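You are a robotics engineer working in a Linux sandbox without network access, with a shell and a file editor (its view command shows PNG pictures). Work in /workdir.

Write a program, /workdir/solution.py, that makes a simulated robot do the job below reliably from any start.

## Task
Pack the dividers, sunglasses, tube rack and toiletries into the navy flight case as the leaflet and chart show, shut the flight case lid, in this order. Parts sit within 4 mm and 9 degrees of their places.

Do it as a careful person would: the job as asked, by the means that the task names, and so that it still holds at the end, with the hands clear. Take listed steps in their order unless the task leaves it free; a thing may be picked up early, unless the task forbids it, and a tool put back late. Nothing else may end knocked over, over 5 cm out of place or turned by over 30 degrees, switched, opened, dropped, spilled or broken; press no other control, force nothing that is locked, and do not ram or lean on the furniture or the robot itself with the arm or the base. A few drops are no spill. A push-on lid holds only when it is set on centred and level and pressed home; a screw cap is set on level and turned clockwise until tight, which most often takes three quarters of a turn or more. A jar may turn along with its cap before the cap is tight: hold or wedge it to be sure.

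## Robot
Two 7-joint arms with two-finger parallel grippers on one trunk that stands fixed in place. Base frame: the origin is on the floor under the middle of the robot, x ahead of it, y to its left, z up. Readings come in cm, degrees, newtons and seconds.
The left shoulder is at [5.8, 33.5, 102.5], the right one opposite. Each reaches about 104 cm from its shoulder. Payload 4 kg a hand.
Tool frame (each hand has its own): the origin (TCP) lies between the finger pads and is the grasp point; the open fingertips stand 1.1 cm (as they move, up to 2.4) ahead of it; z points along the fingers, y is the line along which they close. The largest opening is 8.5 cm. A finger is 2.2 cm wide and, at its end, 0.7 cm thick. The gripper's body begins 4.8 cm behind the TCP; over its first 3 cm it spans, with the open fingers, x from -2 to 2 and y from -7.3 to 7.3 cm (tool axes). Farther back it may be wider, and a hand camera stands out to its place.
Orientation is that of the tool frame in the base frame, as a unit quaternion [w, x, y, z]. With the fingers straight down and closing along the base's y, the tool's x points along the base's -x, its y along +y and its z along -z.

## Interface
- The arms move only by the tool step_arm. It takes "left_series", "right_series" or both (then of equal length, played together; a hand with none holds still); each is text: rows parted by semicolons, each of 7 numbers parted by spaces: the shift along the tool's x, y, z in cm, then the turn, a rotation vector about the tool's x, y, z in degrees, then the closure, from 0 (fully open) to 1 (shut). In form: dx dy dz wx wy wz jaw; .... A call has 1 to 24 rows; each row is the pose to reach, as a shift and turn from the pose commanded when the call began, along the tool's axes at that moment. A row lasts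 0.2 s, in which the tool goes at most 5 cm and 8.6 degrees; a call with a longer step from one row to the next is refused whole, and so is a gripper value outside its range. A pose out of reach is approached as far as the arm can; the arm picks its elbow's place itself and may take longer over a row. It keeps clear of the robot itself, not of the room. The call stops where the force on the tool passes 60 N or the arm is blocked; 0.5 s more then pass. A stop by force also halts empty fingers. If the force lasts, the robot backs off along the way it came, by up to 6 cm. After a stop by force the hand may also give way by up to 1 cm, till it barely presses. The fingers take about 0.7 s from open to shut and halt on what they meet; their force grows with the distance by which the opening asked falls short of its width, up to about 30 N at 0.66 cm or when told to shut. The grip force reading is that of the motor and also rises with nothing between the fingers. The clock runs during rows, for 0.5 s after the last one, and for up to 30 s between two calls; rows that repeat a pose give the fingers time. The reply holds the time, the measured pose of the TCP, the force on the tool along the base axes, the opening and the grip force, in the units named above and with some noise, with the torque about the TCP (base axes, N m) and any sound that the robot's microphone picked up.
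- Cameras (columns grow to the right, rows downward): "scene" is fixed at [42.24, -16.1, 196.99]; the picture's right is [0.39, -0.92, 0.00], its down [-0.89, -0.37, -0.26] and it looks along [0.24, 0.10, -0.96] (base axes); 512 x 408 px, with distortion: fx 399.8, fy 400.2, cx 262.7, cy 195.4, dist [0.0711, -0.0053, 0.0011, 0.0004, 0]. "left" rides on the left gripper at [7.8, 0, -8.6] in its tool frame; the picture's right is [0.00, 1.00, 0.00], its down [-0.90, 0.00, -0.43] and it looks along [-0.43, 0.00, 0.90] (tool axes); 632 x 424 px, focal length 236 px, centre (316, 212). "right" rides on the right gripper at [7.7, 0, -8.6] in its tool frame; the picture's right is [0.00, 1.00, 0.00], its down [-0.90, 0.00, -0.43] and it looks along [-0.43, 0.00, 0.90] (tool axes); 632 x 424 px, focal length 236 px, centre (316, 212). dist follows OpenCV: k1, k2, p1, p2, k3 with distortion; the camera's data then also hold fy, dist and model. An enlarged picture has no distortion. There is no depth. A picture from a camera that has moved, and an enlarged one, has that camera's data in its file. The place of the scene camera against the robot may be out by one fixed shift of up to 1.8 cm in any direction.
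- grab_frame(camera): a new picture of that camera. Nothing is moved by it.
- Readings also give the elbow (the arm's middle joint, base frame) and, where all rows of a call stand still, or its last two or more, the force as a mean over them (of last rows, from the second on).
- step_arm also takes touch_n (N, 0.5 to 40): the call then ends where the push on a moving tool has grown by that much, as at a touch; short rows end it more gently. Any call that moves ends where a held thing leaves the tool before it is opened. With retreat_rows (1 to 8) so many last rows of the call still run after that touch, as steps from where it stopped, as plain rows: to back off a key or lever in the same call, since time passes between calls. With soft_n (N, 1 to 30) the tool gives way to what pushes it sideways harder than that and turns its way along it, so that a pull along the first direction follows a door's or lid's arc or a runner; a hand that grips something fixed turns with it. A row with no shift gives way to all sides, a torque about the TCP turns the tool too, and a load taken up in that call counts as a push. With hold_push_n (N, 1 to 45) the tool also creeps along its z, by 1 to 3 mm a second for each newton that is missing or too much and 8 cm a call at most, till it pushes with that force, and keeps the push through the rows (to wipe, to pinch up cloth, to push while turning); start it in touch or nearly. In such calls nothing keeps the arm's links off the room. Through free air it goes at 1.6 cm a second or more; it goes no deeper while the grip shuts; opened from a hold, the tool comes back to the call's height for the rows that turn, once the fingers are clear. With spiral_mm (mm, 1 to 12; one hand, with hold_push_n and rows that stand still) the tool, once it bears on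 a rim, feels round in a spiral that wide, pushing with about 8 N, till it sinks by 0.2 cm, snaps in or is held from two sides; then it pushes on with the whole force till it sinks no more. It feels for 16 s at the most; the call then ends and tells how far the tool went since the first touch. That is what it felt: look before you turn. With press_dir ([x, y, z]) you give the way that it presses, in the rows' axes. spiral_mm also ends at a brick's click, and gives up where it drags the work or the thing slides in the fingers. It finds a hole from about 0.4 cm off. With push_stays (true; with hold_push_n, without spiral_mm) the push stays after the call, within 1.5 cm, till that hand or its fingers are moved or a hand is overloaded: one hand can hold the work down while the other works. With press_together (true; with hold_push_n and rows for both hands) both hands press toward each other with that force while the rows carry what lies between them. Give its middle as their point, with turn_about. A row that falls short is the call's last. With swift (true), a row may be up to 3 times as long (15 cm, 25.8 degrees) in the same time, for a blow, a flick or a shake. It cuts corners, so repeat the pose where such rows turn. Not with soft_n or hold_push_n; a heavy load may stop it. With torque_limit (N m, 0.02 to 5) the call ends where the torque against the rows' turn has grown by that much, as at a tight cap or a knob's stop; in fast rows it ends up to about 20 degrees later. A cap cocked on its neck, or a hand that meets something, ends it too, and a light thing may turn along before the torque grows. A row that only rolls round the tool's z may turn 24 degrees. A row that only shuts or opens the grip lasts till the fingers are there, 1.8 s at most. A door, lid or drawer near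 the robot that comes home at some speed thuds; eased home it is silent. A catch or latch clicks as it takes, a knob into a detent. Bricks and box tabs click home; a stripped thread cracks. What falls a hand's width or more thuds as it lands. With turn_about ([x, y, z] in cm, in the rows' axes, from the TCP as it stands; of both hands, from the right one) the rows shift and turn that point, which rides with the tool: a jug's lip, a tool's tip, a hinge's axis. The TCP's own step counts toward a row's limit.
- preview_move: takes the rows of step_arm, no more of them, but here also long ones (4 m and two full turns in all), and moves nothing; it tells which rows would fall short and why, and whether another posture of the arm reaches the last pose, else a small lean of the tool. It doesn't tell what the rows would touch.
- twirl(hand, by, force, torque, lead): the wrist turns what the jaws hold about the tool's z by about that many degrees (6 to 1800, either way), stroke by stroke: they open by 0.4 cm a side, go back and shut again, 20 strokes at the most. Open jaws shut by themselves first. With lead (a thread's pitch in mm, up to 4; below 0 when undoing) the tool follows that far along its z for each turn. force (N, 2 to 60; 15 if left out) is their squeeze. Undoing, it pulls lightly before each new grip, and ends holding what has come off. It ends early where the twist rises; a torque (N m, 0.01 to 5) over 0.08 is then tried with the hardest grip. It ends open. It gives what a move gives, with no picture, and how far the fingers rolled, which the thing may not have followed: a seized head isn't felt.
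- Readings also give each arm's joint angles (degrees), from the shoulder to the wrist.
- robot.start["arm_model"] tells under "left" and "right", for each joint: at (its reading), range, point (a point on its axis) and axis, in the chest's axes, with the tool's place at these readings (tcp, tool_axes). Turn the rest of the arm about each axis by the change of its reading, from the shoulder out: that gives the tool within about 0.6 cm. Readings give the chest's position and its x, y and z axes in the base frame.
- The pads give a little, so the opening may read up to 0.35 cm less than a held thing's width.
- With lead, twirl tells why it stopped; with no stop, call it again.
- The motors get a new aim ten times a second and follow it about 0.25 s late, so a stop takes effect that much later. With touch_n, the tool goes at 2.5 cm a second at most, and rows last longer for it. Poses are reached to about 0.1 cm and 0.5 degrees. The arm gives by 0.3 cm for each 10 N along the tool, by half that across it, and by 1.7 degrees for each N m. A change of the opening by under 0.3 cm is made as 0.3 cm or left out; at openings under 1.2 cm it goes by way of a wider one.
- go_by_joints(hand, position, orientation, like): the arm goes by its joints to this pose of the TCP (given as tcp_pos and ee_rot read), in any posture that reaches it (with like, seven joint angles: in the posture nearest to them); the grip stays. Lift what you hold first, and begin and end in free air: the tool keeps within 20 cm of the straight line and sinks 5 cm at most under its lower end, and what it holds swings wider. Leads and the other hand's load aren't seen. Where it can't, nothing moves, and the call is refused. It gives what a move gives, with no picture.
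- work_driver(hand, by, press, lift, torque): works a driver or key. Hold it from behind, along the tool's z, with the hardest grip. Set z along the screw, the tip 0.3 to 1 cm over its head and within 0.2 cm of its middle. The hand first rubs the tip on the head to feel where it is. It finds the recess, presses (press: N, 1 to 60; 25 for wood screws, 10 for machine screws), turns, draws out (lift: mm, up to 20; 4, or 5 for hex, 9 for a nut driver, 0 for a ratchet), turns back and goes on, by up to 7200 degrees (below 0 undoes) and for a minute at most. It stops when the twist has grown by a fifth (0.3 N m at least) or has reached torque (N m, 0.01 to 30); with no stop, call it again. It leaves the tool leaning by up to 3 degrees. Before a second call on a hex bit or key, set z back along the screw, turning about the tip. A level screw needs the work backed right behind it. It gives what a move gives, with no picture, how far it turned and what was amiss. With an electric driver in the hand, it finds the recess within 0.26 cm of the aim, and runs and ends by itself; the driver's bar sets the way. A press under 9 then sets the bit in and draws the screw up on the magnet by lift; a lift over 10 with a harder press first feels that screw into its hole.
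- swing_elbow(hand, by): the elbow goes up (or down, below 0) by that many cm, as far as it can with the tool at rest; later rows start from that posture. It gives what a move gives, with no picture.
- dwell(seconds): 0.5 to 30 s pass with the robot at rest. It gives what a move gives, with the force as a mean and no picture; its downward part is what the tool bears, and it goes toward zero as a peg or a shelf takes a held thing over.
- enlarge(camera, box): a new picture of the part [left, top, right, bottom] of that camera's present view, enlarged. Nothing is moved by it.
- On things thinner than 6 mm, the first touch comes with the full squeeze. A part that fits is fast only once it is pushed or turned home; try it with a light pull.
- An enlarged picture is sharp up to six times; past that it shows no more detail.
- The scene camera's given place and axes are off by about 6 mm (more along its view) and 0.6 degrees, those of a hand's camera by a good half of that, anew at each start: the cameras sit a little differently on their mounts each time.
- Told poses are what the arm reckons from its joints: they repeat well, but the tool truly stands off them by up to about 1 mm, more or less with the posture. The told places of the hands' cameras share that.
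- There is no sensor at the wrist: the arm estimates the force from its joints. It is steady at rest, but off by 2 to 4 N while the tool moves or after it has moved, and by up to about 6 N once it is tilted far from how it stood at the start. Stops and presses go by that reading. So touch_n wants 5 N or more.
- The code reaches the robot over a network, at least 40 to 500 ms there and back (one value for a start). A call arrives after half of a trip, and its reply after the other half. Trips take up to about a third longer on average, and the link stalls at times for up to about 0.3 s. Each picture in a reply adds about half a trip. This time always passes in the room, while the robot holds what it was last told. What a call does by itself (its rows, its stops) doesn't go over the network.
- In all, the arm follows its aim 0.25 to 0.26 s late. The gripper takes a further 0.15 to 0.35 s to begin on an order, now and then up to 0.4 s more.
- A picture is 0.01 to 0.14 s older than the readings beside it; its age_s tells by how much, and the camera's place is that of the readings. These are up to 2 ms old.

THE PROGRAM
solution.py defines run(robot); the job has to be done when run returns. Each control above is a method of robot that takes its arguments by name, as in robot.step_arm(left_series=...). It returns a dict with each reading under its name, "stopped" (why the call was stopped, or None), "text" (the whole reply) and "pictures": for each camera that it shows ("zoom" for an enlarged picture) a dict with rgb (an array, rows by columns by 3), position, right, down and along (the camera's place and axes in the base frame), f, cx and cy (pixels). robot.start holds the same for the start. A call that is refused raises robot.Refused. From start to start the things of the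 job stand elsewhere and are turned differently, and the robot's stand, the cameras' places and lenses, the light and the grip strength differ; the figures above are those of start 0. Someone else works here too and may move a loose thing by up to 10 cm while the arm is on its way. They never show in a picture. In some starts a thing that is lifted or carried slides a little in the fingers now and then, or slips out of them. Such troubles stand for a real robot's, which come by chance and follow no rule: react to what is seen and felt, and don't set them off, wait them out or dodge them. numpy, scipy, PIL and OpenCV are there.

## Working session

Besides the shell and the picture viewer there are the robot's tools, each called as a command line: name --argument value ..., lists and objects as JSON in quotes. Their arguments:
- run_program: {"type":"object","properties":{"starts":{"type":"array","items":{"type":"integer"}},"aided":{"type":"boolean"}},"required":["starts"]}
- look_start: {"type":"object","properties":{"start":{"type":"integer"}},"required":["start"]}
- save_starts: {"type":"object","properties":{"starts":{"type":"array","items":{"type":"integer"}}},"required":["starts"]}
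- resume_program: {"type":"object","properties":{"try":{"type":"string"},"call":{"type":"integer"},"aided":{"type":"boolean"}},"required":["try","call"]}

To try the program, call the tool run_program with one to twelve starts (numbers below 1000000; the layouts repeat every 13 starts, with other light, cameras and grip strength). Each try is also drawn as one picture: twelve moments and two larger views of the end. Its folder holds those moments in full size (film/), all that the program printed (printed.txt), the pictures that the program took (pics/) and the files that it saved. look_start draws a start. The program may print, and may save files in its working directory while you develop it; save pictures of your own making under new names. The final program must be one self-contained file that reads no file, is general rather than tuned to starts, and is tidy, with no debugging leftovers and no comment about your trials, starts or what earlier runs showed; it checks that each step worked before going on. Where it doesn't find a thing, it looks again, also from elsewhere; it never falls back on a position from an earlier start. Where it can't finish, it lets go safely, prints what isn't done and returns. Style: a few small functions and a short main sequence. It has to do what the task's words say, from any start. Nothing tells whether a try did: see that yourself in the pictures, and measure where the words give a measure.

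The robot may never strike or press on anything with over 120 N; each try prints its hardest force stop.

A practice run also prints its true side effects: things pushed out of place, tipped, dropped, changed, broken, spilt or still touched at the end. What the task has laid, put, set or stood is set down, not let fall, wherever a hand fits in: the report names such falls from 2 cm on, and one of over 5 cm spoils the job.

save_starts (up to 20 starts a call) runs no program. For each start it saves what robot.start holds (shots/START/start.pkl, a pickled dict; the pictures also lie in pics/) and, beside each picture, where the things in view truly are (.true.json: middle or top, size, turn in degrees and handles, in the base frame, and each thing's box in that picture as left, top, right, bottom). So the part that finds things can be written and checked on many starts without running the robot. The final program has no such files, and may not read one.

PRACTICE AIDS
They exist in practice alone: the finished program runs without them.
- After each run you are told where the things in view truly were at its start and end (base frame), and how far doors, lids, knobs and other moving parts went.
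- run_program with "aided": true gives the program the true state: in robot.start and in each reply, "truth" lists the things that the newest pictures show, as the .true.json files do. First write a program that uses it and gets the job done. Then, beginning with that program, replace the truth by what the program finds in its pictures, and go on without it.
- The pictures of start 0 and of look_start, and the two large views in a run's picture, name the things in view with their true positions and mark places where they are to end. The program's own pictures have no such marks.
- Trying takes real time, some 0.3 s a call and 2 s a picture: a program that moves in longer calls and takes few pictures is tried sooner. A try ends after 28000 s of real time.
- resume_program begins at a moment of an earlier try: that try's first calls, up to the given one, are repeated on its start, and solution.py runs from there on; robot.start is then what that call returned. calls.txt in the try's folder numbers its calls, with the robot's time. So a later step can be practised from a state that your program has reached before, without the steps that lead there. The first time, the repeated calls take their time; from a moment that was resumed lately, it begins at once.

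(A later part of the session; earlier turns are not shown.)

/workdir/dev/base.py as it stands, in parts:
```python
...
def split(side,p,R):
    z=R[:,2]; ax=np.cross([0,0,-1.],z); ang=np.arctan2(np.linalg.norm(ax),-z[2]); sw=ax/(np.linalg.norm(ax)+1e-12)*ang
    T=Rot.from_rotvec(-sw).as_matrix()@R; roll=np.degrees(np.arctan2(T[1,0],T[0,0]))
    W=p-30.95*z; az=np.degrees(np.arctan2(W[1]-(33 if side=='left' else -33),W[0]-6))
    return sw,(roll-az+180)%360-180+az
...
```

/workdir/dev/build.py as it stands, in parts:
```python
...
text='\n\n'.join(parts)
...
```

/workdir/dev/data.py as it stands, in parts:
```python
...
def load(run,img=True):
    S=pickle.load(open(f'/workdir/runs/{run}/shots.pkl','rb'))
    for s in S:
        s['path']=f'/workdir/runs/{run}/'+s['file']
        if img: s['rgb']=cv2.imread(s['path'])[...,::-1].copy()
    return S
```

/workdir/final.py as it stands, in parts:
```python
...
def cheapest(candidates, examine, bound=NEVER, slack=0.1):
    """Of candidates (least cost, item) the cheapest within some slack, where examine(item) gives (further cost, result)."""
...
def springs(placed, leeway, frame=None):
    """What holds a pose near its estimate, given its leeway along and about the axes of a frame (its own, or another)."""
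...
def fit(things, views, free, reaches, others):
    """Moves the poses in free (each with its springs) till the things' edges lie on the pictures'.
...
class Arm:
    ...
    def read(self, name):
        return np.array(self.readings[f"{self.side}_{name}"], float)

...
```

```bash
cd /workdir/dev; grep -n "seen = fit(things" -A3 ../src/h_work.py; grep -n "cost, route = cheapest" -A5 ../src/e_arm.py; grep -n "for margin, shape, T in" -A6 ../src/g_bench.py; cat ed.py | head -30
```

```text
90:    seen = fit(things, views, free | springs(part, part.play, tool), FINE, bench.things(*things))
91-    note('  measure',np.array([seen[t][0] for t in things]),'hold',offset(arm.hold,inv(tool)@part.pose),DEBUG('measure',things,views,bench.things(*things)))
92-    arm.hold = inv(tool) @ part.pose
93-
108:        cost, route = cheapest([((abs(np.diff(route, axis=0)).max(1) + 25).sum(), route) for route in routes],
109-                               lambda route: (sum(map(risk, route, route[1:])), route))
110-        note('   route',cost,len(route or ()),[round(float(e[1]),2) for e in ends]) if cost>600 else 0
111-        if route is None:
112-            raise Trouble(f"the {self.side} arm finds no clear way")
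113-        return np.array(route)
166:        for margin, shape, T in sorted(found, key=lambda result: -result[0] - 0.04 * (result[2][2, 2] > 0.9)):
167-            part = next((part for part in lost if part.shape is shape and part.pose is None), None)
168-            if part and gaps(moved(T, shape.body), self.things()).min() > -0.8:
169-                part.pose, part.tumbled = T, upset > 0
170-                note('  found',part.name,upset,margin+WELL_SEEN[part.kind]+doubt,apply(T,shape.centre),T[2,:3]) if self.tours>1 or upset or T[2,2]<.95 else 0
171-
172-    def floor_votes(self, views):
def sub(f,*pairs):
    f=f if f.startswith('/') else '/workdir/src/'+f
    s=open(f).read()
    for a,b in pairs:
        assert s.count(a)==1,(f,a,s.count(a)); s=s.replace(a,b)
    open(f,'w').write(s)
def cut(f,a,b):
    s=open('/workdir/src/'+f).read(); i=s.index(a); return s[i:s.index(b,i)] if b else s[i:]
```

```bash
cd /workdir/dev; export OMP_NUM_THREADS=1 OPENBLAS_NUM_THREADS=1; python - <<'E'
s=open('build.py').read()
if 'RENAMES' not in s:
    s=s.replace("assert not re.search(r'\\bnote","""RENAMES=[("    seen = fit(things, views, free | springs(part, part.play","    fit(things, views, free | springs(part, part.play"),
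         ("cost, route = cheapest([((abs(np.diff(route, axis=0)).max(1) + 25).sum(), route) for route in routes],\\n                               lambda","_, route = cheapest([((abs(np.diff(route, axis=0)).max(1) + 25).sum(), route) for route in routes],\\n                            lambda"),
         ("for margin, shape, T in sorted(found","for _, shape, T in sorted(found")]
for a,b in RENAMES:
    assert text.count(a)==1,a; text=text.replace(a,b)
assert not re.search(r'\\bnote""")
    open('build.py','w').write(s)
E
python build.py && cp ../final.py ../solution.py && python t_unused.py; cp ../final.py ../final_030.py
```

```text
1816 lines
unused def run
unused global _
159
```

run_program --starts '[100,101,102,103,104,105,106,107,108,109,110,111]'

```text
start 100: the program ran to its end; ended at 1517 s after 941 calls; force stops 0; side effects: none; picture: runs/030_start100/film.png
truly, at the start (base frame, cm): tan divider middle [55.0, 32.0, 76.1], turned -90.0 degrees; tan divider middle [60.1, 39.6, 76.1], turned 90.0 degrees; tan divider middle [51.1, 28.4, 75.5], turned -93.0 degrees; folded white sunglasses middle [76.2, 27.2, 77.1], turned -83.0 degrees; folded green sunglasses middle [73.1, 41.6, 76.8], turned 133.0 degrees; folded yellow sunglasses middle [88.7, 25.9, 76.5], turned -95.0 degrees; cream tube rack middle [71.5, -18.5, 76.0], turned 99.0 degrees; sun cream tube middle [54.0, -13.7, 78.4], turned 126.0 degrees; night cream tube middle [69.5, -28.5, 78.1], turned 82.0 degrees; foot cream tube middle [68.8, -34.6, 78.4], turned 107.0 degrees; face wash tube middle [73.9, -35.3, 78.1], turned 122.0 degrees; hand gel bottle middle [83.6, -39.1, 77.7], turned -4.0 degrees; perfume roller middle [64.6, -40.7, 77.6], turned -2.0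 degrees; lip balm stick middle [90.4, -17.4, 77.2], turned 0.0 degrees; eye drop bottle middle [52.9, -41.6, 77.0], turned -69.0 degrees; mint tin middle [54.5, -24.5, 75.3], turned -105.0 degrees
truly, at the end (base frame, cm): tan divider middle [74.0, 10.2, 76.0], turned 90.0 degrees; tan divider middle [70.4, 10.2, 76.0], turned 91.0 degrees; tan divider middle [66.8, 10.1, 76.0], turned -89.0 degrees; folded white sunglasses middle [76.0, 10.3, 77.0], turned -89.0 degrees; folded green sunglasses middle [72.3, 10.2, 77.0], turned -90.0 degrees; folded yellow sunglasses middle [68.6, 10.2, 77.0], turned -90.0 degrees; cream tube rack middle [68.0, -3.2, 76.5], turned -89.0 degrees; sun cream tube middle [74.5, -0.2, 78.8], turned 90.0 degrees; night cream tube middle [74.5, -5.8, 78.5], turned 85.0 degrees; foot cream tube middle [70.1, -0.3, 78.8], turned 92.0 degrees; face wash tube middle [70.3, -5.9, 78.5], turned -89.0 degrees; hand gel bottle middle [65.7, -0.4, 78.2], turned -81.0 degrees; perfume roller middle [65.9, -6.1, 78.1], turned -167.0 degrees; eye drop bottle middle [61.4, -6.0, 77.5], turned -41.0 degrees; mint tin middle [61.8, 15.3, 75.8], turned -167.0 degrees; earplug pot middle [61.7, 10.1, 76.0], turned 117.0 degrees
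Looking again: the plug is not where it was.
The case is packed and its lid is shut.

start 101: the program ran to its end; ended at 2082 s after 1244 calls; force stops 0; side effects: none; picture: runs/030_start101/film.png
truly, at the start (base frame, cm): tan divider middle [52.1, 30.5, 76.1], turned 61.0 degrees; tan divider middle [60.2, 27.0, 76.1], turned -90.0 degrees; tan divider middle [54.8, 8.8, 75.5], turned 90.0 degrees; folded white sunglasses middle [71.8, 41.3, 76.5], turned -12.0 degrees; folded green sunglasses middle [70.3, 24.4, 77.1], turned 95.0 degrees; folded yellow sunglasses middle [89.9, 22.1, 76.5], turned 55.0 degrees; cream tube rack middle [73.7, -24.6, 76.0], turned -90.0 degrees; sun cream tube middle [68.4, -42.3, 78.4], turned 26.0 degrees; night cream tube middle [55.9, -32.3, 78.1], turned 52.0 degrees; foot cream tube middle [66.4, -48.8, 78.4], turned -140.0 degrees; face wash tube middle [84.6, -40.0, 78.1], turned -136.0 degrees; hand gel bottle middle [85.5, -47.2, 77.7], turned -166.0 degrees; perfume roller middle [72.3, -50.3, 77.6], turned 46.0 degrees; eye drop bottle middle [58.9, -27.0, 77.0], turned -164.0 degrees; mint tin middle [75.4, -36.7, 75.3], turned -5.0 degrees; earplug pot middle [57.2, -39.0, 75.5], turned 125.0 degrees
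truly, at the end (base frame, cm): tan divider middle [70.8, 5.1, 76.0], turned 90.0 degrees; tan divider middle [67.1, 5.1, 76.0], turned -90.0 degrees; tan divider middle [74.3, 5.1, 76.0], turned 90.0 degrees; folded white sunglasses middle [76.3, 5.2, 77.0], turned -90.0 degrees; folded green sunglasses middle [72.6, 5.1, 77.0], turned -90.0 degrees; folded yellow sunglasses middle [69.0, 5.2, 77.0], turned -91.0 degrees; cream tube rack middle [68.1, -8.2, 76.5], turned 89.0 degrees; sun cream tube middle [74.8, -5.5, 78.8], turned 90.0 degrees; night cream tube middle [74.7, -11.0, 78.5], turned 88.0 degrees; foot cream tube middle [70.4, -5.5, 78.8], turned 90.0 degrees; face wash tube middle [70.4, -11.1, 78.5], turned 89.0 degrees; hand gel bottle middle [66.0, -5.3, 78.2], turned 106.0 degrees; perfume roller middle [66.0, -11.0, 78.1], turned -15.0 degrees; eye drop bottle middle [61.5, -10.9, 77.5], turned 87.0 degrees; mint tin middle [62.1, 10.3, 75.8], turned 149.0 degrees; earplug pot middle [62.1, 5.2, 76.0], turned 136.0 degrees
Looking again: the yellow sunglasses slipped in the fingers.
Looking again: the night cream slipped in the fingers.
Looking again: the face wash slipped in the fingers.
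The case is packed and its lid is shut.

start 102: the program ran to its end; ended at 1393 s after 904 calls; force stops 0; side effects: none; picture: runs/030_start102/film.png
truly, at the start (base frame, cm): tan divider middle [56.0, 41.0, 76.1], turned -91.0 degrees; tan divider middle [51.0, 41.6, 75.5], turned 96.0 degrees; tan divider middle [66.4, 40.9, 76.1], turned -91.0 degrees; folded white sunglasses middle [76.8, 40.8, 77.1], turned -91.0 degrees; folded green sunglasses middle [72.1, 43.3, 77.1], turned -97.0 degrees; folded yellow sunglasses middle [82.0, 40.7, 77.1], turned -91.0 degrees; cream tube rack middle [82.1, -13.3, 76.0], turned 92.0 degrees; sun cream tube middle [83.9, -25.3, 78.4], turned 52.0 degrees; night cream tube middle [71.1, -34.9, 78.1], turned -83.0 degrees; foot cream tube middle [77.3, -33.8, 78.4], turned -63.0 degrees; face wash tube middle [55.4, -20.3, 78.1], turned -133.0 degrees; hand gel bottle middle [64.4, -12.7, 77.7], turned 171.0 degrees; perfume roller middle [66.3, -22.9, 77.6], turned 28.0 degrees; lip balm stick middle [71.7, -28.9, 77.2], turned 137.0 degrees; eye drop bottle middle [66.0, -28.4, 77.0], turned 104.0 degrees; mint tin middle [52.9, -8.8, 75.3], turned 78.0 degrees
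truly, at the end (base frame, cm): tan divider middle [70.6, 15.1, 76.0], turned 90.0 degrees; tan divider middle [74.2, 15.2, 76.0], turned 90.0 degrees; tan divider middle [67.0, 15.2, 76.0], turned 90.0 degrees; folded white sunglasses middle [76.0, 15.3, 77.0], turned -90.0 degrees; folded green sunglasses middle [72.5, 15.2, 77.0], turned -90.0 degrees; folded yellow sunglasses middle [68.9, 15.2, 77.0], turned -90.0 degrees; cream tube rack middle [68.1, 1.8, 76.5], turned 90.0 degrees; sun cream tube middle [74.7, 4.6, 78.8], turned 90.0 degrees; night cream tube middle [74.7, -1.1, 78.5], turned 92.0 degrees; foot cream tube middle [70.3, 4.6, 78.8], turned 91.0 degrees; face wash tube middle [70.3, -1.1, 78.5], turned 91.0 degrees; hand gel bottle middle [65.9, 4.6, 78.2], turned -46.0 degrees; perfume roller middle [65.9, -1.0, 78.1], turned 157.0 degrees; lip balm stick middle [61.4, 4.6, 77.7], turned -35.0 degrees; eye drop bottle middle [61.5, -1.0, 77.5], turned -3.0 degrees; mint tin middle [61.9, 20.3, 75.8], turned -54.0 degrees
Looking again: the tube rack is not where it was.
The case is packed and its lid is shut.

start 103: the program ran to its end; ended at 2256 s after 1134 calls; force stops 0; side effects: none; picture: runs/030_start103/film.png
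truly, at the start (base frame, cm): tan divider middle [55.3, 20.4, 76.1], turned -79.0 degrees; tan divider middle [60.4, 21.4, 76.1], turned -79.0 degrees; tan divider middle [66.2, 18.7, 76.1], turned 101.0 degrees; folded white sunglasses middle [75.7, 24.4, 77.1], turned -79.0 degrees; folded green sunglasses middle [73.1, 18.9, 77.1], turned -77.0 degrees; folded yellow sunglasses middle [87.6, 27.6, 75.4], turned 61.0 degrees; cream tube rack middle [72.8, -28.6, 76.0], turned -88.0 degrees; sun cream tube middle [63.0, -51.0, 78.4], turned 60.0 degrees; night cream tube middle [53.2, -27.4, 78.1], turned 179.0 degrees; foot cream tube middle [76.8, -52.3, 78.4], turned -153.0 degrees; face wash tube middle [92.2, -18.2, 78.1], turned -57.0 degrees; hand gel bottle middle [50.5, -37.7, 77.7], turned -3.0 degrees; perfume roller middle [58.6, -28.8, 77.6], turned -167.0 degrees; lip balm stick middle [65.0, -38.8, 77.2], turned 40.0 degrees; eye drop bottle middle [63.8, -45.0, 77.0], turned 175.0 degrees; mint tin middle [77.2, -42.4, 75.3], turned -55.0 degrees
truly, at the end (base frame, cm): tan divider middle [74.6, 0.2, 76.0], turned -91.0 degrees; tan divider middle [67.4, 0.3, 76.0], turned 89.0 degrees; tan divider middle [71.0, 0.3, 76.0], turned -91.0 degrees; folded white sunglasses middle [76.5, 0.3, 77.0], turned -91.0 degrees; folded green sunglasses middle [72.8, 0.2, 77.0], turned -91.0 degrees; folded yellow sunglasses middle [69.2, 0.2, 77.0], turned -91.0 degrees; cream tube rack middle [68.2, -13.0, 76.5], turned 89.0 degrees; sun cream tube middle [74.9, -10.4, 78.8], turned -90.0 degrees; night cream tube middle [74.7, -15.9, 78.5], turned 90.0 degrees; foot cream tube middle [70.5, -10.3, 78.8], turned -91.0 degrees; hand gel bottle middle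 [66.1, -10.1, 78.2], turned 158.0 degrees; perfume roller middle [66.0, -15.8, 78.1], turned 142.0 degrees; lip balm stick middle [61.6, -10.0, 77.7], turned -66.0 degrees; eye drop bottle middle [61.6, -15.7, 77.5], turned 49.0 degrees; mint tin middle [62.3, 5.5, 75.8], turned -17.0 degrees; earplug pot middle [62.3, 0.3, 76.0], turned -8.0 degrees
Looking again: the green sunglasses slipped in the fingers.
Looking again: the sun cream slipped in the fingers.
The case is packed and its lid is shut.

start 104: the program ran to its end; ended at 1455 s after 835 calls; force stops 0; side effects: none; picture: runs/030_start104/film.png
truly, at the start (base frame, cm): tan divider middle [56.1, 32.3, 76.1], turned -92.0 degrees; tan divider middle [50.3, 33.3, 75.5], turned 104.0 degrees; tan divider middle [66.5, 32.0, 76.1], turned -92.0 degrees; folded white sunglasses middle [53.3, 14.0, 76.5], turned -100.0 degrees; folded green sunglasses middle [71.6, 31.9, 77.1], turned -92.0 degrees; folded yellow sunglasses middle [83.5, 36.2, 76.9], turned 163.0 degrees; cream tube rack middle [77.6, -18.8, 76.0], turned -95.0 degrees; sun cream tube middle [53.9, -35.3, 78.4], turned 4.0 degrees; night cream tube middle [56.6, -19.8, 78.1], turned 118.0 degrees; foot cream tube middle [93.1, -36.1, 78.4], turned -179.0 degrees; face wash tube middle [89.1, -31.1, 78.1], turned 69.0 degrees; hand gel bottle middle [61.6, -36.4, 77.7], turned 165.0 degrees; perfume roller middle [60.9, -30.3, 77.6], turned 24.0 degrees; lip balm stick middle [65.3, -17.7, 77.2], turned -99.0 degrees; eye drop bottle middle [70.4, -29.3, 77.0], turned -74.0 degrees; mint tin middle [62.7, -45.9, 75.3], turned -16.0 degrees
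truly, at the end (base frame, cm): tan divider middle [74.1, 10.2, 76.0], turned -90.0 degrees; tan divider middle [66.9, 10.0, 76.0], turned 90.0 degrees; tan divider middle [70.5, 10.2, 76.0], turned 90.0 degrees; folded white sunglasses middle [76.1, 10.2, 77.0], turned -90.0 degrees; folded green sunglasses middle [72.3, 10.2, 77.0], turned -90.0 degrees; folded yellow sunglasses middle [68.7, 10.2, 77.0], turned -90.0 degrees; cream tube rack middle [68.1, -3.2, 76.5], turned -90.0 degrees; sun cream tube middle [74.8, -0.3, 78.8], turned 89.0 degrees; night cream tube middle [74.7, -5.9, 78.5], turned 88.0 degrees; hand gel bottle middle [65.9, -0.4, 78.2], turned 79.0 degrees; perfume roller middle [66.0, -6.0, 78.1], turned -83.0 degrees; lip balm stick middle [61.5, -0.4, 77.7], turned 18.0 degrees; eye drop bottle middle [61.5, -6.1, 77.5], turned 127.0 degrees; mint tin middle [61.8, 15.3, 75.8], turned -67.0 degrees; earplug pot middle [61.9, 10.1, 76.0], turned -28.0 degrees; travel adapter middle [61.8, 4.9, 76.3], turned -89.0 degrees
The case is packed and its lid is shut.

start 105: the program ran to its end; ended at 1760 s after 921 calls; force stops 0; side effects: none; picture: runs/030_start105/film.png
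truly, at the start (base frame, cm): tan divider middle [56.8, 46.7, 76.1], turned -96.0 degrees; tan divider middle [62.0, 46.2, 76.1], turned -96.0 degrees; tan divider middle [67.2, 45.6, 76.1], turned -96.0 degrees; folded white sunglasses middle [77.2, 35.7, 76.9], turned 16.0 degrees; folded green sunglasses middle [52.2, 25.2, 76.5], turned -63.0 degrees; folded yellow sunglasses middle [88.1, 46.5, 75.0], turned 81.0 degrees; cream tube rack middle [74.7, -7.0, 76.0], turned -92.0 degrees; sun cream tube middle [81.4, -15.9, 78.4], turned 100.0 degrees; night cream tube middle [75.2, -20.4, 78.1], turned -128.0 degrees; foot cream tube middle [87.8, -9.3, 78.4], turned 21.0 degrees; face wash tube middle [65.8, -27.3, 78.1], turned 156.0 degrees; hand gel bottle middle [60.3, -18.1, 77.7], turned 128.0 degrees; perfume roller middle [67.7, -18.0, 77.6], turned -15.0 degrees; lip balm stick middle [80.1, -25.3, 77.2], turned -101.0 degrees; eye drop bottle middle [76.6, -35.8, 77.0], turned -83.0 degrees; mint tin middle [53.5, 7.6, 75.3], turned 1.0 degrees
truly, at the end (base frame, cm): tan divider middle [74.2, 20.3, 76.0], turned -90.0 degrees; tan divider middle [70.7, 20.3, 76.0], turned 91.0 degrees; tan divider middle [67.0, 20.1, 76.0], turned -89.0 degrees; folded white sunglasses middle [76.0, 20.3, 77.0], turned -90.0 degrees; folded green sunglasses middle [72.5, 20.2, 77.0], turned -90.0 degrees; folded yellow sunglasses middle [68.8, 20.2, 77.0], turned -89.0 degrees; cream tube rack middle [68.3, 6.8, 76.5], turned -89.0 degrees; foot cream tube middle [70.5, 9.6, 78.8], turned 92.0 degrees; face wash tube middle [70.6, 4.1, 78.5], turned -89.0 degrees; hand gel bottle middle [66.1, 9.6, 78.2], turned 159.0 degrees; perfume roller middle [66.1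, 4.1, 78.1], turned -71.0 degrees; eye drop bottle middle [61.7, 3.9, 77.5], turned -34.0 degrees; mint tin middle [61.9, 25.3, 75.8], turned 132.0 degrees; earplug pot middle [62.0, 20.2, 76.0], turned -62.0 degrees; travel adapter middle [62.0, 15.0, 76.3], turned -89.0 degrees; flight case lid middle [68.0, 15.0, 83.1], turned to -0.0 degrees (shut 0.0, open 100.0)
truly, parts that move: flight case lid turns from 0 (shut) to 100 (open) degrees: -0 at the start, -0 to -0 on the way, -0 at the end
Looking again: the perfume slipped in the fingers.
The case is packed and its lid is shut.

start 106: the program ran to its end; ended at 1536 s after 857 calls; force stops 0; side effects: none; picture: runs/030_start106/film.png
truly, at the start (base frame, cm): tan divider middle [60.5, 41.4, 76.1], turned -90.0 degrees; tan divider middle [65.7, 41.4, 76.1], turned -90.0 degrees; tan divider middle [55.8, 44.1, 75.5], turned -94.0 degrees; folded white sunglasses middle [71.6, 45.4, 77.1], turned -95.0 degrees; folded green sunglasses middle [76.1, 41.4, 77.1], turned -90.0 degrees; folded yellow sunglasses middle [90.1, 38.9, 76.9], turned 132.0 degrees; cream tube rack middle [78.0, -7.2, 76.0], turned -90.0 degrees; sun cream tube middle [74.6, -25.3, 78.4], turned -78.0 degrees; night cream tube middle [71.3, -35.6, 78.1], turned 1.0 degrees; foot cream tube middle [91.3, -10.3, 78.4], turned 43.0 degrees; face wash tube middle [66.1, -20.1, 78.1], turned 16.0 degrees; hand gel bottle middle [85.3, -25.0, 77.7], turned 52.0 degrees; perfume roller middle [64.6, -4.4, 77.6], turned -162.0 degrees; lip balm stick middle [58.2, -3.0, 77.2], turned -30.0 degrees; eye drop bottle middle [59.0, 20.6, 77.0], turned 159.0 degrees; mint tin middle [58.7, -9.6, 75.3],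 turned -33.0 degrees
truly, at the end (base frame, cm): tan divider middle [79.2, 20.2, 76.0], turned -90.0 degrees; tan divider middle [72.0, 20.2, 76.0], turned -90.0 degrees; tan divider middle [75.6, 20.2, 76.0], turned -90.0 degrees; folded white sunglasses middle [81.2, 20.2, 77.0], turned -90.0 degrees; folded green sunglasses middle [77.7, 20.1, 77.0], turned -89.0 degrees; folded yellow sunglasses middle [74.0, 20.2, 77.0], turned -90.0 degrees; cream tube rack middle [73.1, 6.8, 76.5], turned -90.0 degrees; sun cream tube middle [79.8, 9.6, 78.8], turned -92.0 degrees; night cream tube middle [79.8, 4.0, 78.5], turned 90.0 degrees; face wash tube middle [75.4, 4.0, 78.5], turned 89.0 degrees; hand gel bottle middle [71.0, 9.5, 78.2], turned 149.0 degrees; perfume roller middle [71.0, 3.9, 78.1], turned -134.0 degrees; lip balm stick middle [66.4, 9.5, 77.7], turned -178.0 degrees; eye drop bottle middle [66.5, 3.9, 77.5], turned -91.0 degrees; mint tin middle [67.0, 25.3, 75.8], turned 100.0 degrees; earplug pot middle [67.0, 20.1, 76.0], turned 21.0 degrees
The case is packed and its lid is shut.

start 107: the program ran to its end; ended at 1741 s after 1025 calls; force stops 0; side effects: none; picture: runs/030_start107/film.png
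truly, at the start (base frame, cm): tan divider middle [49.1, 22.8, 75.5], turned -90.0 degrees; tan divider middle [59.8, 29.7, 76.1], turned -92.0 degrees; tan divider middle [65.0, 29.5, 76.1], turned -92.0 degrees; folded white sunglasses middle [75.4, 29.1, 77.1], turned -92.0 degrees; folded green sunglasses middle [70.2, 29.3, 77.1], turned -92.0 degrees; folded yellow sunglasses middle [85.2, 26.4, 75.7], turned -86.0 degrees; cream tube rack middle [94.6, -3.2, 76.0], turned 51.0 degrees; sun cream tube middle [59.6, -30.0, 78.4], turned 112.0 degrees; night cream tube middle [58.4, -38.8, 78.1], turned 80.0 degrees; foot cream tube middle [78.6, -36.8, 78.4], turned -23.0 degrees; face wash tube middle [52.2, -35.2, 78.1], turned -19.0 degrees; hand gel bottle middle [63.1, -35.9, 77.7], turned -175.0 degrees; perfume roller middle [65.7, -29.8, 77.6], turned 74.0 degrees; lip balm stick middle [78.6, -28.9, 77.2], turned -60.0 degrees; eye drop bottle middle [53.9, -26.2, 77.0], turned 72.0 degrees; mint tin middle [75.3, -17.9, 75.3], turned -32.0 degrees
truly, at the end (base frame, cm): tan divider middle [67.2, 5.2, 76.0], turned -90.0 degrees; tan divider middle [74.4, 5.3, 76.0], turned -90.0 degrees; tan divider middle [70.8, 5.2, 76.0], turned -90.0 degrees; folded white sunglasses middle [76.4, 5.2, 77.0], turned -89.0 degrees; folded green sunglasses middle [72.6, 5.2, 77.0], turned -90.0 degrees; folded yellow sunglasses middle [69.1, 5.0, 77.0], turned -90.0 degrees; sun cream tube middle [75.0, -5.4, 78.8], turned -90.0 degrees; night cream tube middle [75.1, -11.0, 78.5], turned 91.0 degrees; foot cream tube middle [70.6, -5.4, 78.8], turned 91.0 degrees; face wash tube middle [70.7, -11.0, 78.5], turned 91.0 degrees; hand gel bottle middle [66.1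, -5.4, 78.2], turned 132.0 degrees; perfume roller middle [66.2, -10.9, 78.1], turned 50.0 degrees; eye drop bottle middle [61.8, -11.0, 77.5], turned 160.0 degrees; earplug pot middle [62.2, 5.2, 76.0], turned -92.0 degrees; travel adapter middle [62.2, 0.0, 76.3], turned -90.0 degrees; flight case lid middle [68.2, 0.0, 83.1], turned to -0.0 degrees (shut 0.0, open 100.0)
truly, parts that move: flight case lid turns from 0 (shut) to 100 (open) degrees: -0 at the start, -0 to -0 on the way, -0 at the end
Looking again: the tube rack is not to be seen.
Looking again: the tube rack is not to be seen.
The case is packed and its lid is shut.

start 108: the program ran to its end; ended at 1489 s after 933 calls; force stops 0; side effects: none; picture: runs/030_start108/film.png
truly, at the start (base frame, cm): tan divider middle [50.9, 26.8, 75.9], turned -103.0 degrees; tan divider middle [91.0, 37.1, 75.5], turned 99.0 degrees; tan divider middle [65.2, 34.7, 76.1], turned -87.0 degrees; folded white sunglasses middle [75.6, 35.2, 77.1], turned -87.0 degrees; folded green sunglasses middle [70.4, 34.9, 77.1], turned -87.0 degrees; folded yellow sunglasses middle [87.4, 31.0, 75.0], turned -80.0 degrees; cream tube rack middle [73.6, -11.0, 76.0], turned -84.0 degrees; sun cream tube middle [49.8, -32.7, 78.4], turned 61.0 degrees; night cream tube middle [74.2, -21.4, 78.1], turned -9.0 degrees; foot cream tube middle [55.2, -8.0, 78.4], turned -91.0 degrees; face wash tube middle [70.5, -33.9, 78.1], turned 1.0 degrees; hand gel bottle middle [52.9, 4.9, 77.7], turned -69.0 degrees; perfume roller middle [56.8, -15.6, 77.6], turned 90.0 degrees; lip balm stick middle [63.2, -42.0, 77.2], turned -1.0 degrees; eye drop bottle middle [78.4, -29.6, 77.0], turned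 123.0 degrees; mint tin middle [56.8, -32.0, 75.3], turned -101.0 degrees
truly, at the end (base frame, cm): tan divider middle [66.9, 15.1, 76.0], turned -90.0 degrees; tan divider middle [74.1, 15.2, 76.0], turned 90.0 degrees; tan divider middle [70.5, 15.2, 76.0], turned 90.0 degrees; folded white sunglasses middle [76.0, 15.3, 77.0], turned -89.0 degrees; folded green sunglasses middle [72.4, 15.2, 77.0], turned -89.0 degrees; folded yellow sunglasses middle [68.8, 15.0, 77.0], turned -89.0 degrees; cream tube rack middle [68.1, 1.9, 76.5], turned -90.0 degrees; sun cream tube middle [74.7, 4.7, 78.8], turned 90.0 degrees; night cream tube middle [74.7, -0.9, 78.5], turned -91.0 degrees; foot cream tube middle [70.3, 4.7, 78.8], turned -91.0 degrees; face wash tube middle [70.3, -1.0, 78.5], turned 91.0 degrees; hand gel bottle middle [65.9, 4.6, 78.2], turned -117.0 degrees; perfume roller middle [65.9, -0.8, 78.1], turned -158.0 degrees; lip balm stick middle [61.4, 4.7, 77.7], turned -173.0 degrees; eye drop bottle middle [61.6, -0.9, 77.5], turned -98.0 degrees; mint tin middle [61.9, 20.3, 75.8], turned -68.0 degrees
Looking again: the mint tin slipped in the fingers.
The case is packed and its lid is shut.

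start 109: the program ran to its end; ended at 1465 s after 912 calls; force stops 0; side effects: none; picture: runs/030_start109/film.png
truly, at the start (base frame, cm): tan divider middle [56.5, 30.6, 76.1], turned -88.0 degrees; tan divider middle [64.2, 29.9, 76.1], turned -90.0 degrees; tan divider middle [49.8, 40.2, 75.5], turned -99.0 degrees; folded white sunglasses middle [77.3, 31.2, 77.1], turned -88.0 degrees; folded green sunglasses middle [70.0, 45.9, 76.5], turned -22.0 degrees; folded yellow sunglasses middle [84.0, 35.4, 77.1], turned 89.0 degrees; cream tube rack middle [73.0, -17.2, 76.0], turned -90.0 degrees; sun cream tube middle [56.2, -14.4, 78.4], turned 12.0 degrees; night cream tube middle [68.5, -39.3, 78.1], turned 100.0 degrees; foot cream tube middle [77.5, -25.5, 78.4], turned -14.0 degrees; face wash tube middle [63.6, -32.6, 78.1], turned -46.0 degrees; hand gel bottle middle [76.5, -30.7, 77.7], turned -149.0 degrees; perfume roller middle [90.0, -17.2, 77.6], turned -55.0 degrees; lip balm stick middle [76.2, -39.9, 77.2], turned -82.0 degrees; eye drop bottle middle [86.3, -28.8, 77.0], turned 6.0 degrees; mint tin middle [59.8, -25.2, 75.3], turned -179.0 degrees
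truly, at the end (base frame, cm): tan divider middle [74.1, 10.2, 76.0], turned -90.0 degrees; tan divider middle [66.8, 10.2, 76.0], turned -90.0 degrees; tan divider middle [70.6, 10.2, 76.0], turned 90.0 degrees; folded white sunglasses middle [76.1, 10.2, 77.0], turned -90.0 degrees; folded green sunglasses middle [72.4, 10.2, 77.0], turned -90.0 degrees; folded yellow sunglasses middle [68.5, 10.4, 77.0], turned -89.0 degrees; cream tube rack middle [68.1, -3.2, 76.5], turned 90.0 degrees; sun cream tube middle [74.8, -0.4, 78.8], turned 90.0 degrees; night cream tube middle [74.8, -6.0, 78.5], turned -89.0 degrees; foot cream tube middle [70.3, -0.3, 78.8], turned 90.0 degrees; face wash tube middle [70.4, -5.9, 78.5], turned 91.0 degrees; hand gel bottle middle [65.9, -0.4, 78.2], turned 16.0 degrees; lip balm stick middle [61.5, -0.3, 77.7], turned -68.0 degrees; mint tin middle [61.8, 15.3, 75.8], turned 151.0 degrees; earplug pot middle [61.9, 10.1, 76.0], turned -160.0 degrees; travel adapter middle [61.9, 4.9, 76.3], turned -89.0 degrees
Looking again: the lip balm slipped in the fingers.
The case is packed and its lid is shut.

start 110: the program ran to its end; ended at 1300 s after 823 calls; force stops 0; side effects: none; picture: runs/030_start110/film.png
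truly, at the start (base frame, cm): tan divider middle [54.5, 11.1, 75.5], turned -85.0 degrees; tan divider middle [53.2, 43.7, 75.5], turned 51.0 degrees; tan divider middle [65.9, 33.2, 76.1], turned -98.0 degrees; folded white sunglasses middle [76.2, 31.8, 77.1], turned -98.0 degrees; folded green sunglasses middle [72.5, 31.8, 77.1], turned -97.0 degrees; folded yellow sunglasses middle [85.4, 36.0, 76.9], turned -59.0 degrees; cream tube rack middle [71.0, -17.7, 76.0], turned -90.0 degrees; sun cream tube middle [61.1, -34.9, 78.4], turned 51.0 degrees; night cream tube middle [52.5, -3.7, 78.1], turned 58.0 degrees; foot cream tube middle [83.7, -18.1, 78.4], turned -77.0 degrees; face wash tube middle [82.4, -38.5, 78.1], turned -58.0 degrees; hand gel bottle middle [69.8, -41.2, 77.7], turned -85.0 degrees; perfume roller middle [70.6, -28.2, 77.6], turned 115.0 degrees; lip balm stick middle [66.5, -34.5, 77.2], turned -36.0 degrees; eye drop bottle middle [90.3, -45.1, 77.0], turned 61.0 degrees; mint tin middle [56.7, -22.5, 75.3], turned -131.0 degrees
truly, at the end (base frame, cm): tan divider middle [67.0, 10.2, 76.0], turned 90.0 degrees; tan divider middle [74.2, 10.2, 76.0], turned -90.0 degrees; tan divider middle [70.6, 10.2, 76.0], turned -90.0 degrees; folded white sunglasses middle [76.1, 10.2, 77.0], turned -90.0 degrees; folded green sunglasses middle [72.4, 10.2, 77.0], turned -90.0 degrees; folded yellow sunglasses middle [69.0, 10.3, 77.0], turned -90.0 degrees; cream tube rack middle [68.0, -3.1, 76.5], turned 90.0 degrees; sun cream tube middle [74.7, -0.3, 78.8], turned 89.0 degrees; night cream tube middle [74.6, -5.9, 78.5], turned 90.0 degrees; face wash tube middle [70.3, -5.9, 78.5], turned 91.0 degrees; hand gel bottle middle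 [65.9, -0.3, 78.2], turned 46.0 degrees; perfume roller middle [65.9, -5.9, 78.1], turned 62.0 degrees; lip balm stick middle [61.4, -0.2, 77.7], turned 41.0 degrees; eye drop bottle middle [61.4, -5.8, 77.5], turned 42.0 degrees; mint tin middle [62.0, 15.4, 75.8], turned -21.0 degrees; earplug pot middle [62.0, 10.2, 76.0], turned -18.0 degrees
The case is packed and its lid is shut.

start 111: the program ran to its end; ended at 3220 s after 1827 calls; force stops 0; side effects: mint tin on the floor; picture: runs/030_start111/film.png
truly, at the start (base frame, cm): tan divider middle [52.0, 37.7, 76.0], turned 59.0 degrees; tan divider middle [71.3, 23.4, 75.5], turned -180.0 degrees; tan divider middle [65.8, 35.1, 76.1], turned -87.0 degrees; folded white sunglasses middle [76.1, 35.7, 77.1], turned -87.0 degrees; folded green sunglasses middle [70.9, 35.4, 77.1], turned -87.0 degrees; folded yellow sunglasses middle [87.7, 40.7, 75.4], turned 59.0 degrees; cream tube rack middle [71.1, -15.5, 76.0], turned -87.0 degrees; sun cream tube middle [68.4, -46.3, 78.4], turned -135.0 degrees; night cream tube middle [67.7, -27.2, 78.1], turned 162.0 degrees; foot cream tube middle [69.5, -35.1, 78.4], turned 133.0 degrees; face wash tube middle [83.8, -24.8, 78.1], turned 16.0 degrees; hand gel bottle middle [60.6, -26.5, 77.7], turned -23.0 degrees; perfume roller middle [58.6, -33.1, 77.6], turned 83.0 degrees; lip balm stick middle [74.8, -37.2, 77.2], turned 18.0 degrees; eye drop bottle middle [55.1, -25.5, 77.0], turned -110.0 degrees; mint tin middle [55.4, -16.6, 75.3], turned 61.0 degrees
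truly, at the end (base frame, cm): tan divider middle [67.0, 10.2, 76.0], turned 90.0 degrees; tan divider middle [74.2, 10.2, 76.0], turned 90.0 degrees; tan divider middle [70.6, 10.2, 76.0], turned 90.0 degrees; folded white sunglasses middle [76.2, 10.2, 77.0], turned -90.0 degrees; folded green sunglasses middle [72.4, 10.1, 77.0], turned -90.0 degrees; folded yellow sunglasses middle [68.8, 10.1, 77.0], turned -90.0 degrees; cream tube rack middle [68.1, -3.1, 76.5], turned -90.0 degrees; sun cream tube middle [74.6, -0.4, 78.8], turned -91.0 degrees; night cream tube middle [74.6, -5.9, 78.5], turned 89.0 degrees; foot cream tube middle [70.3, -0.3, 78.8], turned -90.0 degrees; face wash tube middle [70.2, -5.9, 78.5], turned 90.0 degrees; hand gel bottle middle [65.8, -0.3, 78.2], turned -43.0 degrees; perfume roller middle [65.9, -5.9, 78.1], turned -38.0 degrees; lip balm stick middle [61.4, -0.3, 77.7], turned -124.0 degrees; eye drop bottle middle [61.4, -6.0, 77.5], turned 124.0 degrees; mint tin middle [116.2, -50.4, 1.3], turned -143.0 degrees
Looking again: the mint tin slipped in the fingers.
Looking again: the mint tin is not to be seen.
Looking again: the mint tin is not to be seen.
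Looking again: the mint tin is not to be seen.
Looking again: the mint tin is not to be seen.
Looking again: the mint tin is not to be seen.
Looking again: the mint tin is not to be seen.
Looking again: the mint tin is not to be seen.
Looking again: the mint tin is not to be seen.
Looking again: the mint tin is not to be seen.
Looking again: the mint tin is not to be seen.
Looking again: the mint tin is not to be seen.
Not done: packing the mint tin, shutting the lid.
```

```bash
cd /workdir/runs/030_start111; grep -n "left the tool" calls.txt | cut -c1-300; head -c 600 calls.txt; wc -l calls.txt; cat printed.txt | head -3
```

```text
1 3.0 s go_by_joints
2 5.8 s go_by_joints
3 7.4 s dwell
4 9.6 s step_arm
5 12.3 s go_by_joints
6 14.9 s go_by_joints
7 17.4 s go_by_joints
8 19.1 s dwell
9 21.0 s step_arm
10 24.3 s go_by_joints
11 27.6 s go_by_joints
12 30.8 s go_by_joints
13 34.3 s go_by_joints
14 35.9 s dwell
15 36.1 s enlarge
16 36.2 s enlarge
17 36.4 s enlarge
18 36.6 s enlarge
19 39.2 s go_by_joints
20 40.8 s dwell
21 41.0 s enlarge
22 41.2 s enlarge
23 41.4 s enlarge
24 41.6 s enlarge
25 45.5 s go_by_joints
26 49.1 s go_by_joints
27 50.8 s dwell
28 50.9 s enlarge
29 51.0 s enlarge
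30 51.2 s enlarge
31 51.4 s enlarge
32 1826 calls.txt
Looking again: the mint tin slipped in the fingers.
Looking again: the mint tin is not to be seen.
Looking again: the mint tin is not to be seen.
```

View /workdir/runs/030_start111/film.png

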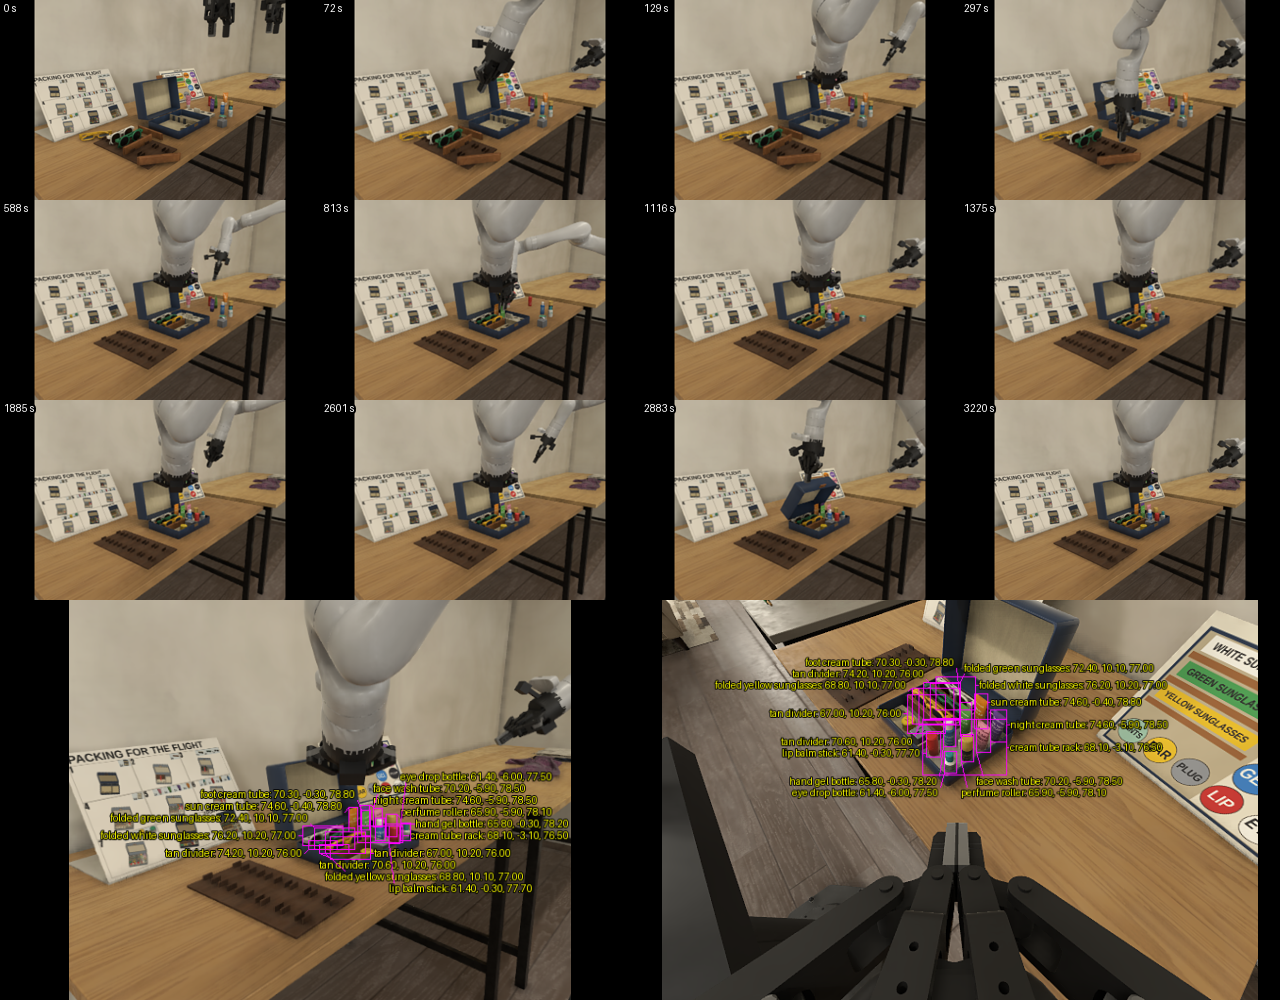

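```bash
cd /workdir/runs/030_start111; awk '$2>1090 && $2<1230 {printf "%s:%s:%s ", $1,$2,$4}' calls.txt; echo; cat /workdir/dev/show.py | head -30; find pics -name "*.json" | sort | sed -n '1,3p'; find pics -name "*.json" | wc -l
```

```text
665:1091.7:go_by_joints 666:1093.5:go_by_joints 667:1095.2:dwell 668:1095.3:enlarge 669:1095.5:enlarge 670:1097.0:step_arm 671:1097.1:enlarge 672:1097.3:enlarge 673:1098.3:step_arm 674:1100.6:step_arm 675:1100.7:enlarge 676:1100.9:enlarge 677:1102.3:step_arm 678:1104.0:step_arm 679:1105.2:step_arm 680:1105.3:enlarge 681:1105.5:enlarge 682:1109.5:go_by_joints 683:1113.0:go_by_joints 684:1116.4:go_by_joints 685:1118.1:dwell 686:1119.5:step_arm 687:1123.1:go_by_joints 688:1126.6:go_by_joints 689:1130.0:go_by_joints 690:1133.7:go_by_joints 691:1137.0:go_by_joints 692:1138.6:dwell 693:1140.2:step_arm 694:1140.4:enlarge 695:1140.6:enlarge 696:1141.5:step_arm 697:1145.9:step_arm 698:1147.3:step_arm 699:1149.2:step_arm 700:1149.3:enlarge 701:1149.5:enlarge 702:1155.9:go_by_joints 703:1159.8:go_by_joints 704:1163.4:go_by_joints 705:1167.3:go_by_joints 706:1168.4:go_by_joints 707:1170.0:dwell 708:1170.1:enlarge 709:1170.3:enlarge 710:1171.8:step_arm 711:1171.9:enlarge 712:1172.1:enlarge 713:1173.1:step_arm 714:1175.5:step_arm 715:1175.7:enlarge 716:1175.8:enlarge 717:1177.2:step_arm 718:1178.9:step_arm 719:1180.9:step_arm 720:1181.0:enlarge 721:1181.2:enlarge 722:1195.6:go_by_joints 723:1199.2:go_by_joints 724:1202.1:go_by_joints 725:1205.0:go_by_joints 726:1206.7:dwell 727:1208.1:step_arm 728:1211.9:go_by_joints 729:1215.6:go_by_joints 730:1219.4:go_by_joints 731:1221.0:dwell 732:1222.7:step_arm 733:1222.8:enlarge 734:1223.0:enlarge 735:1223.9:step_arm 736:1228.2:step_arm 737:1229.9:step_arm 
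"""show.py RUN n n n ... : overlays of debug dumps"""
from off import *
import glob
PL={p.name:p.shape for p in packing_list()}; PL['case']=SH['case']; PL['lid']=SH['lid']
def unpack(L):
    V=[]; st={}; mo={}
    for d in L:
        m=mo.setdefault(d['side'],Placed(d['mount'])); m.wood=d['wood']; m.side=d['side']
        rgb=cv2.imdecode(d['jpg'],1)[...,::-1].copy()
        v=View(dict(rgb=rgb,f=d['f'],cx=d['middle'][0],cy=d['middle'][1]),st.setdefault(d['sid'],Placed(d['stand'])),m,d['hands']); v.rgb=v.raw=rgb; v.side=d['side']; V.append(v)
    return V
def folder(r): return glob.glob('/workdir/runs/'+r.replace('_','_start') )[0]
def dump(run,n):
    d=pickle.load(open(folder(run)+'/d%03d.pkl'%n,'rb')); T=[]
    for name,p in d['things']: t=Placed(p,PL[name]); t.name=name; T.append(t)
    return T,unpack(d['views']),d['others']
if __name__=='__main__':
    ims=[]
    for a in sys.argv[1:]:
        if '_' in a: run=a; continue
        raw=a.endswith('r'); T,V,O=dump(run,int(a.rstrip('r')))
        for v in V:
            im=draw([] if raw else T,v,O); cv2.putText(im,'%s #%s'%(run,a),(4,16),0,.55,(255,255,255),2); ims.append(im)
    tile(ims,2 if len(ims)<5 else 3 if len(ims)%3==0 else 4,'/workdir/v/a.png',1 if len(ims)<5 or len(ims)%3==0 else .75)
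pics/000_left.json
pics/000_right.json
pics/000_scene.json
791
```

```bash
cd /workdir/runs/030_start111; awk '$1>736 && $1<760 {printf "%s:%s:%s ", $1,$2,$4}' calls.txt; echo; python - <<'E'
import glob,json,os,re
fs=sorted(glob.glob('pics/*.json'))
print([os.path.basename(f) for f in fs[3:8]])
print(json.load(open(fs[10])))
n=[int(l.split()[0]) for l in open('calls.txt') if 'enlarge' in l]
print([(k,c) for k,c in enumerate(n) if 730<c<760])
E
```

```text
737:1229.9:step_arm 738:1231.7:step_arm 739:1231.8:enlarge 740:1232.0:enlarge 741:1234.5:go_by_joints 742:1236.1:dwell 743:1239.4:go_by_joints 744:1242.6:go_by_joints 745:1245.7:go_by_joints 746:1248.8:go_by_joints 747:1250.5:dwell 748:1253.9:go_by_joints 749:1257.3:go_by_joints 750:1260.5:go_by_joints 751:1263.9:go_by_joints 752:1265.5:dwell 753:1265.6:enlarge 754:1265.8:enlarge 755:1266.0:enlarge 756:1266.2:enlarge 757:1269.0:go_by_joints 758:1270.6:dwell 759:1270.7:enlarge 
['021_zoom.json', '022_zoom.json', '023_zoom.json', '024_zoom.json', '027_zoom.json']
{'position': [59.86, 25.65, 110.61], 'right': [0.9692, -0.1755, 0.1726], 'down': [-0.2316, -0.8881, 0.3972], 'along': [0.0836, -0.4249, -0.9013], 'f': 472.1, 'cx': 0.0, 'cy': 44.0, 'age_s': 0.033}
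[(266, 733), (267, 734), (268, 739), (269, 740), (270, 753), (271, 754), (272, 755), (273, 756), (274, 759)]
```

```bash
cd /workdir/runs/030_start111; python - <<'E'
import glob,json,os,re,cv2,numpy as np
fs=sorted(glob.glob('pics/*_zoom.json'),key=lambda f:int(os.path.basename(f).split('_')[0]))
ims=[]
for k in (266,267,268,269,270,271,272,273):
    d=json.load(open(fs[k])); print(k,fs[k],d['position'],d['along'])
    im=cv2.imread(fs[k].replace('.json','.png')); 
    if im is None: im=cv2.imread(fs[k].replace('.json','.jpg'))
    ims.append(cv2.resize(im,(400,268)))
cv2.imwrite('/workdir/v/a.png',np.vstack([np.hstack(ims[:4]),np.hstack(ims[4:])]))
E
```

```text
266 pics/791_zoom.json [62.9, -15.82, 93.51] [-0.4228, -0.0282, -0.9058]
267 pics/792_zoom.json [44.33, -28.87, 113.24] [0.3146, 0.3789, -0.8703]
268 pics/797_zoom.json [63.05, -15.88, 89.53] [-0.4226, -0.0283, -0.9059]
269 pics/798_zoom.json [44.33, -28.87, 113.24] [0.3147, 0.379, -0.8703]
270 pics/812_zoom.json [51.48, 3.12, 113.19] [0.0773, 0.004, -0.997]
271 pics/813_zoom.json [51.48, 3.12, 113.19] [0.0773, 0.004, -0.997]
272 pics/814_zoom.json [51.48, 3.12, 113.18] [0.0773, 0.004, -0.997]
273 pics/815_zoom.json [51.48, 3.12, 113.18] [0.0772, 0.004, -0.997]
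```

View /workdir/v/a.png

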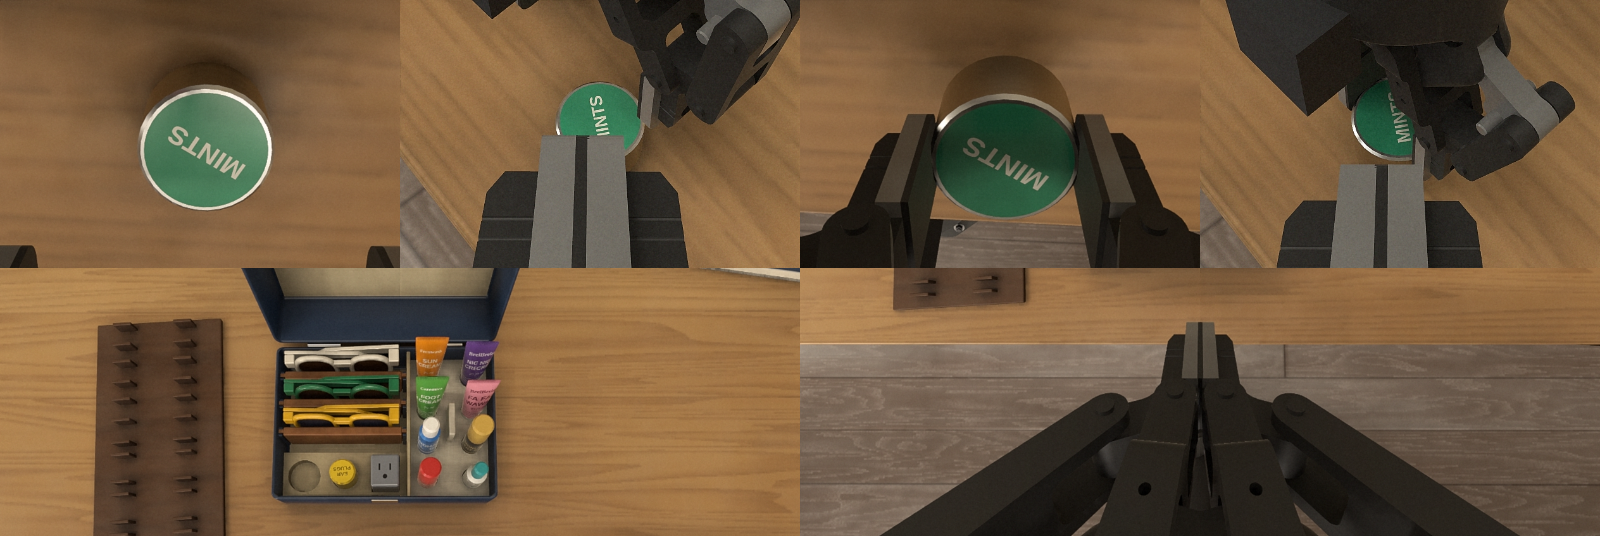

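```bash
cd /workdir; cat > solution.py <<'E'
def run(robot):
    s=robot.start
    print(s['text'][:300]); print(s['left_tcp_pos'],s['left_ee_rot'],s['left_width'])
    for k in range(8):
        r=robot.grab_frame(camera='scene'); print(r.get('time'),[ (t) for t in r.get('truth',[]) if 'mint' in str(t)])
        robot.dwell(seconds=0.5)
E
```

```text
(no output)
```

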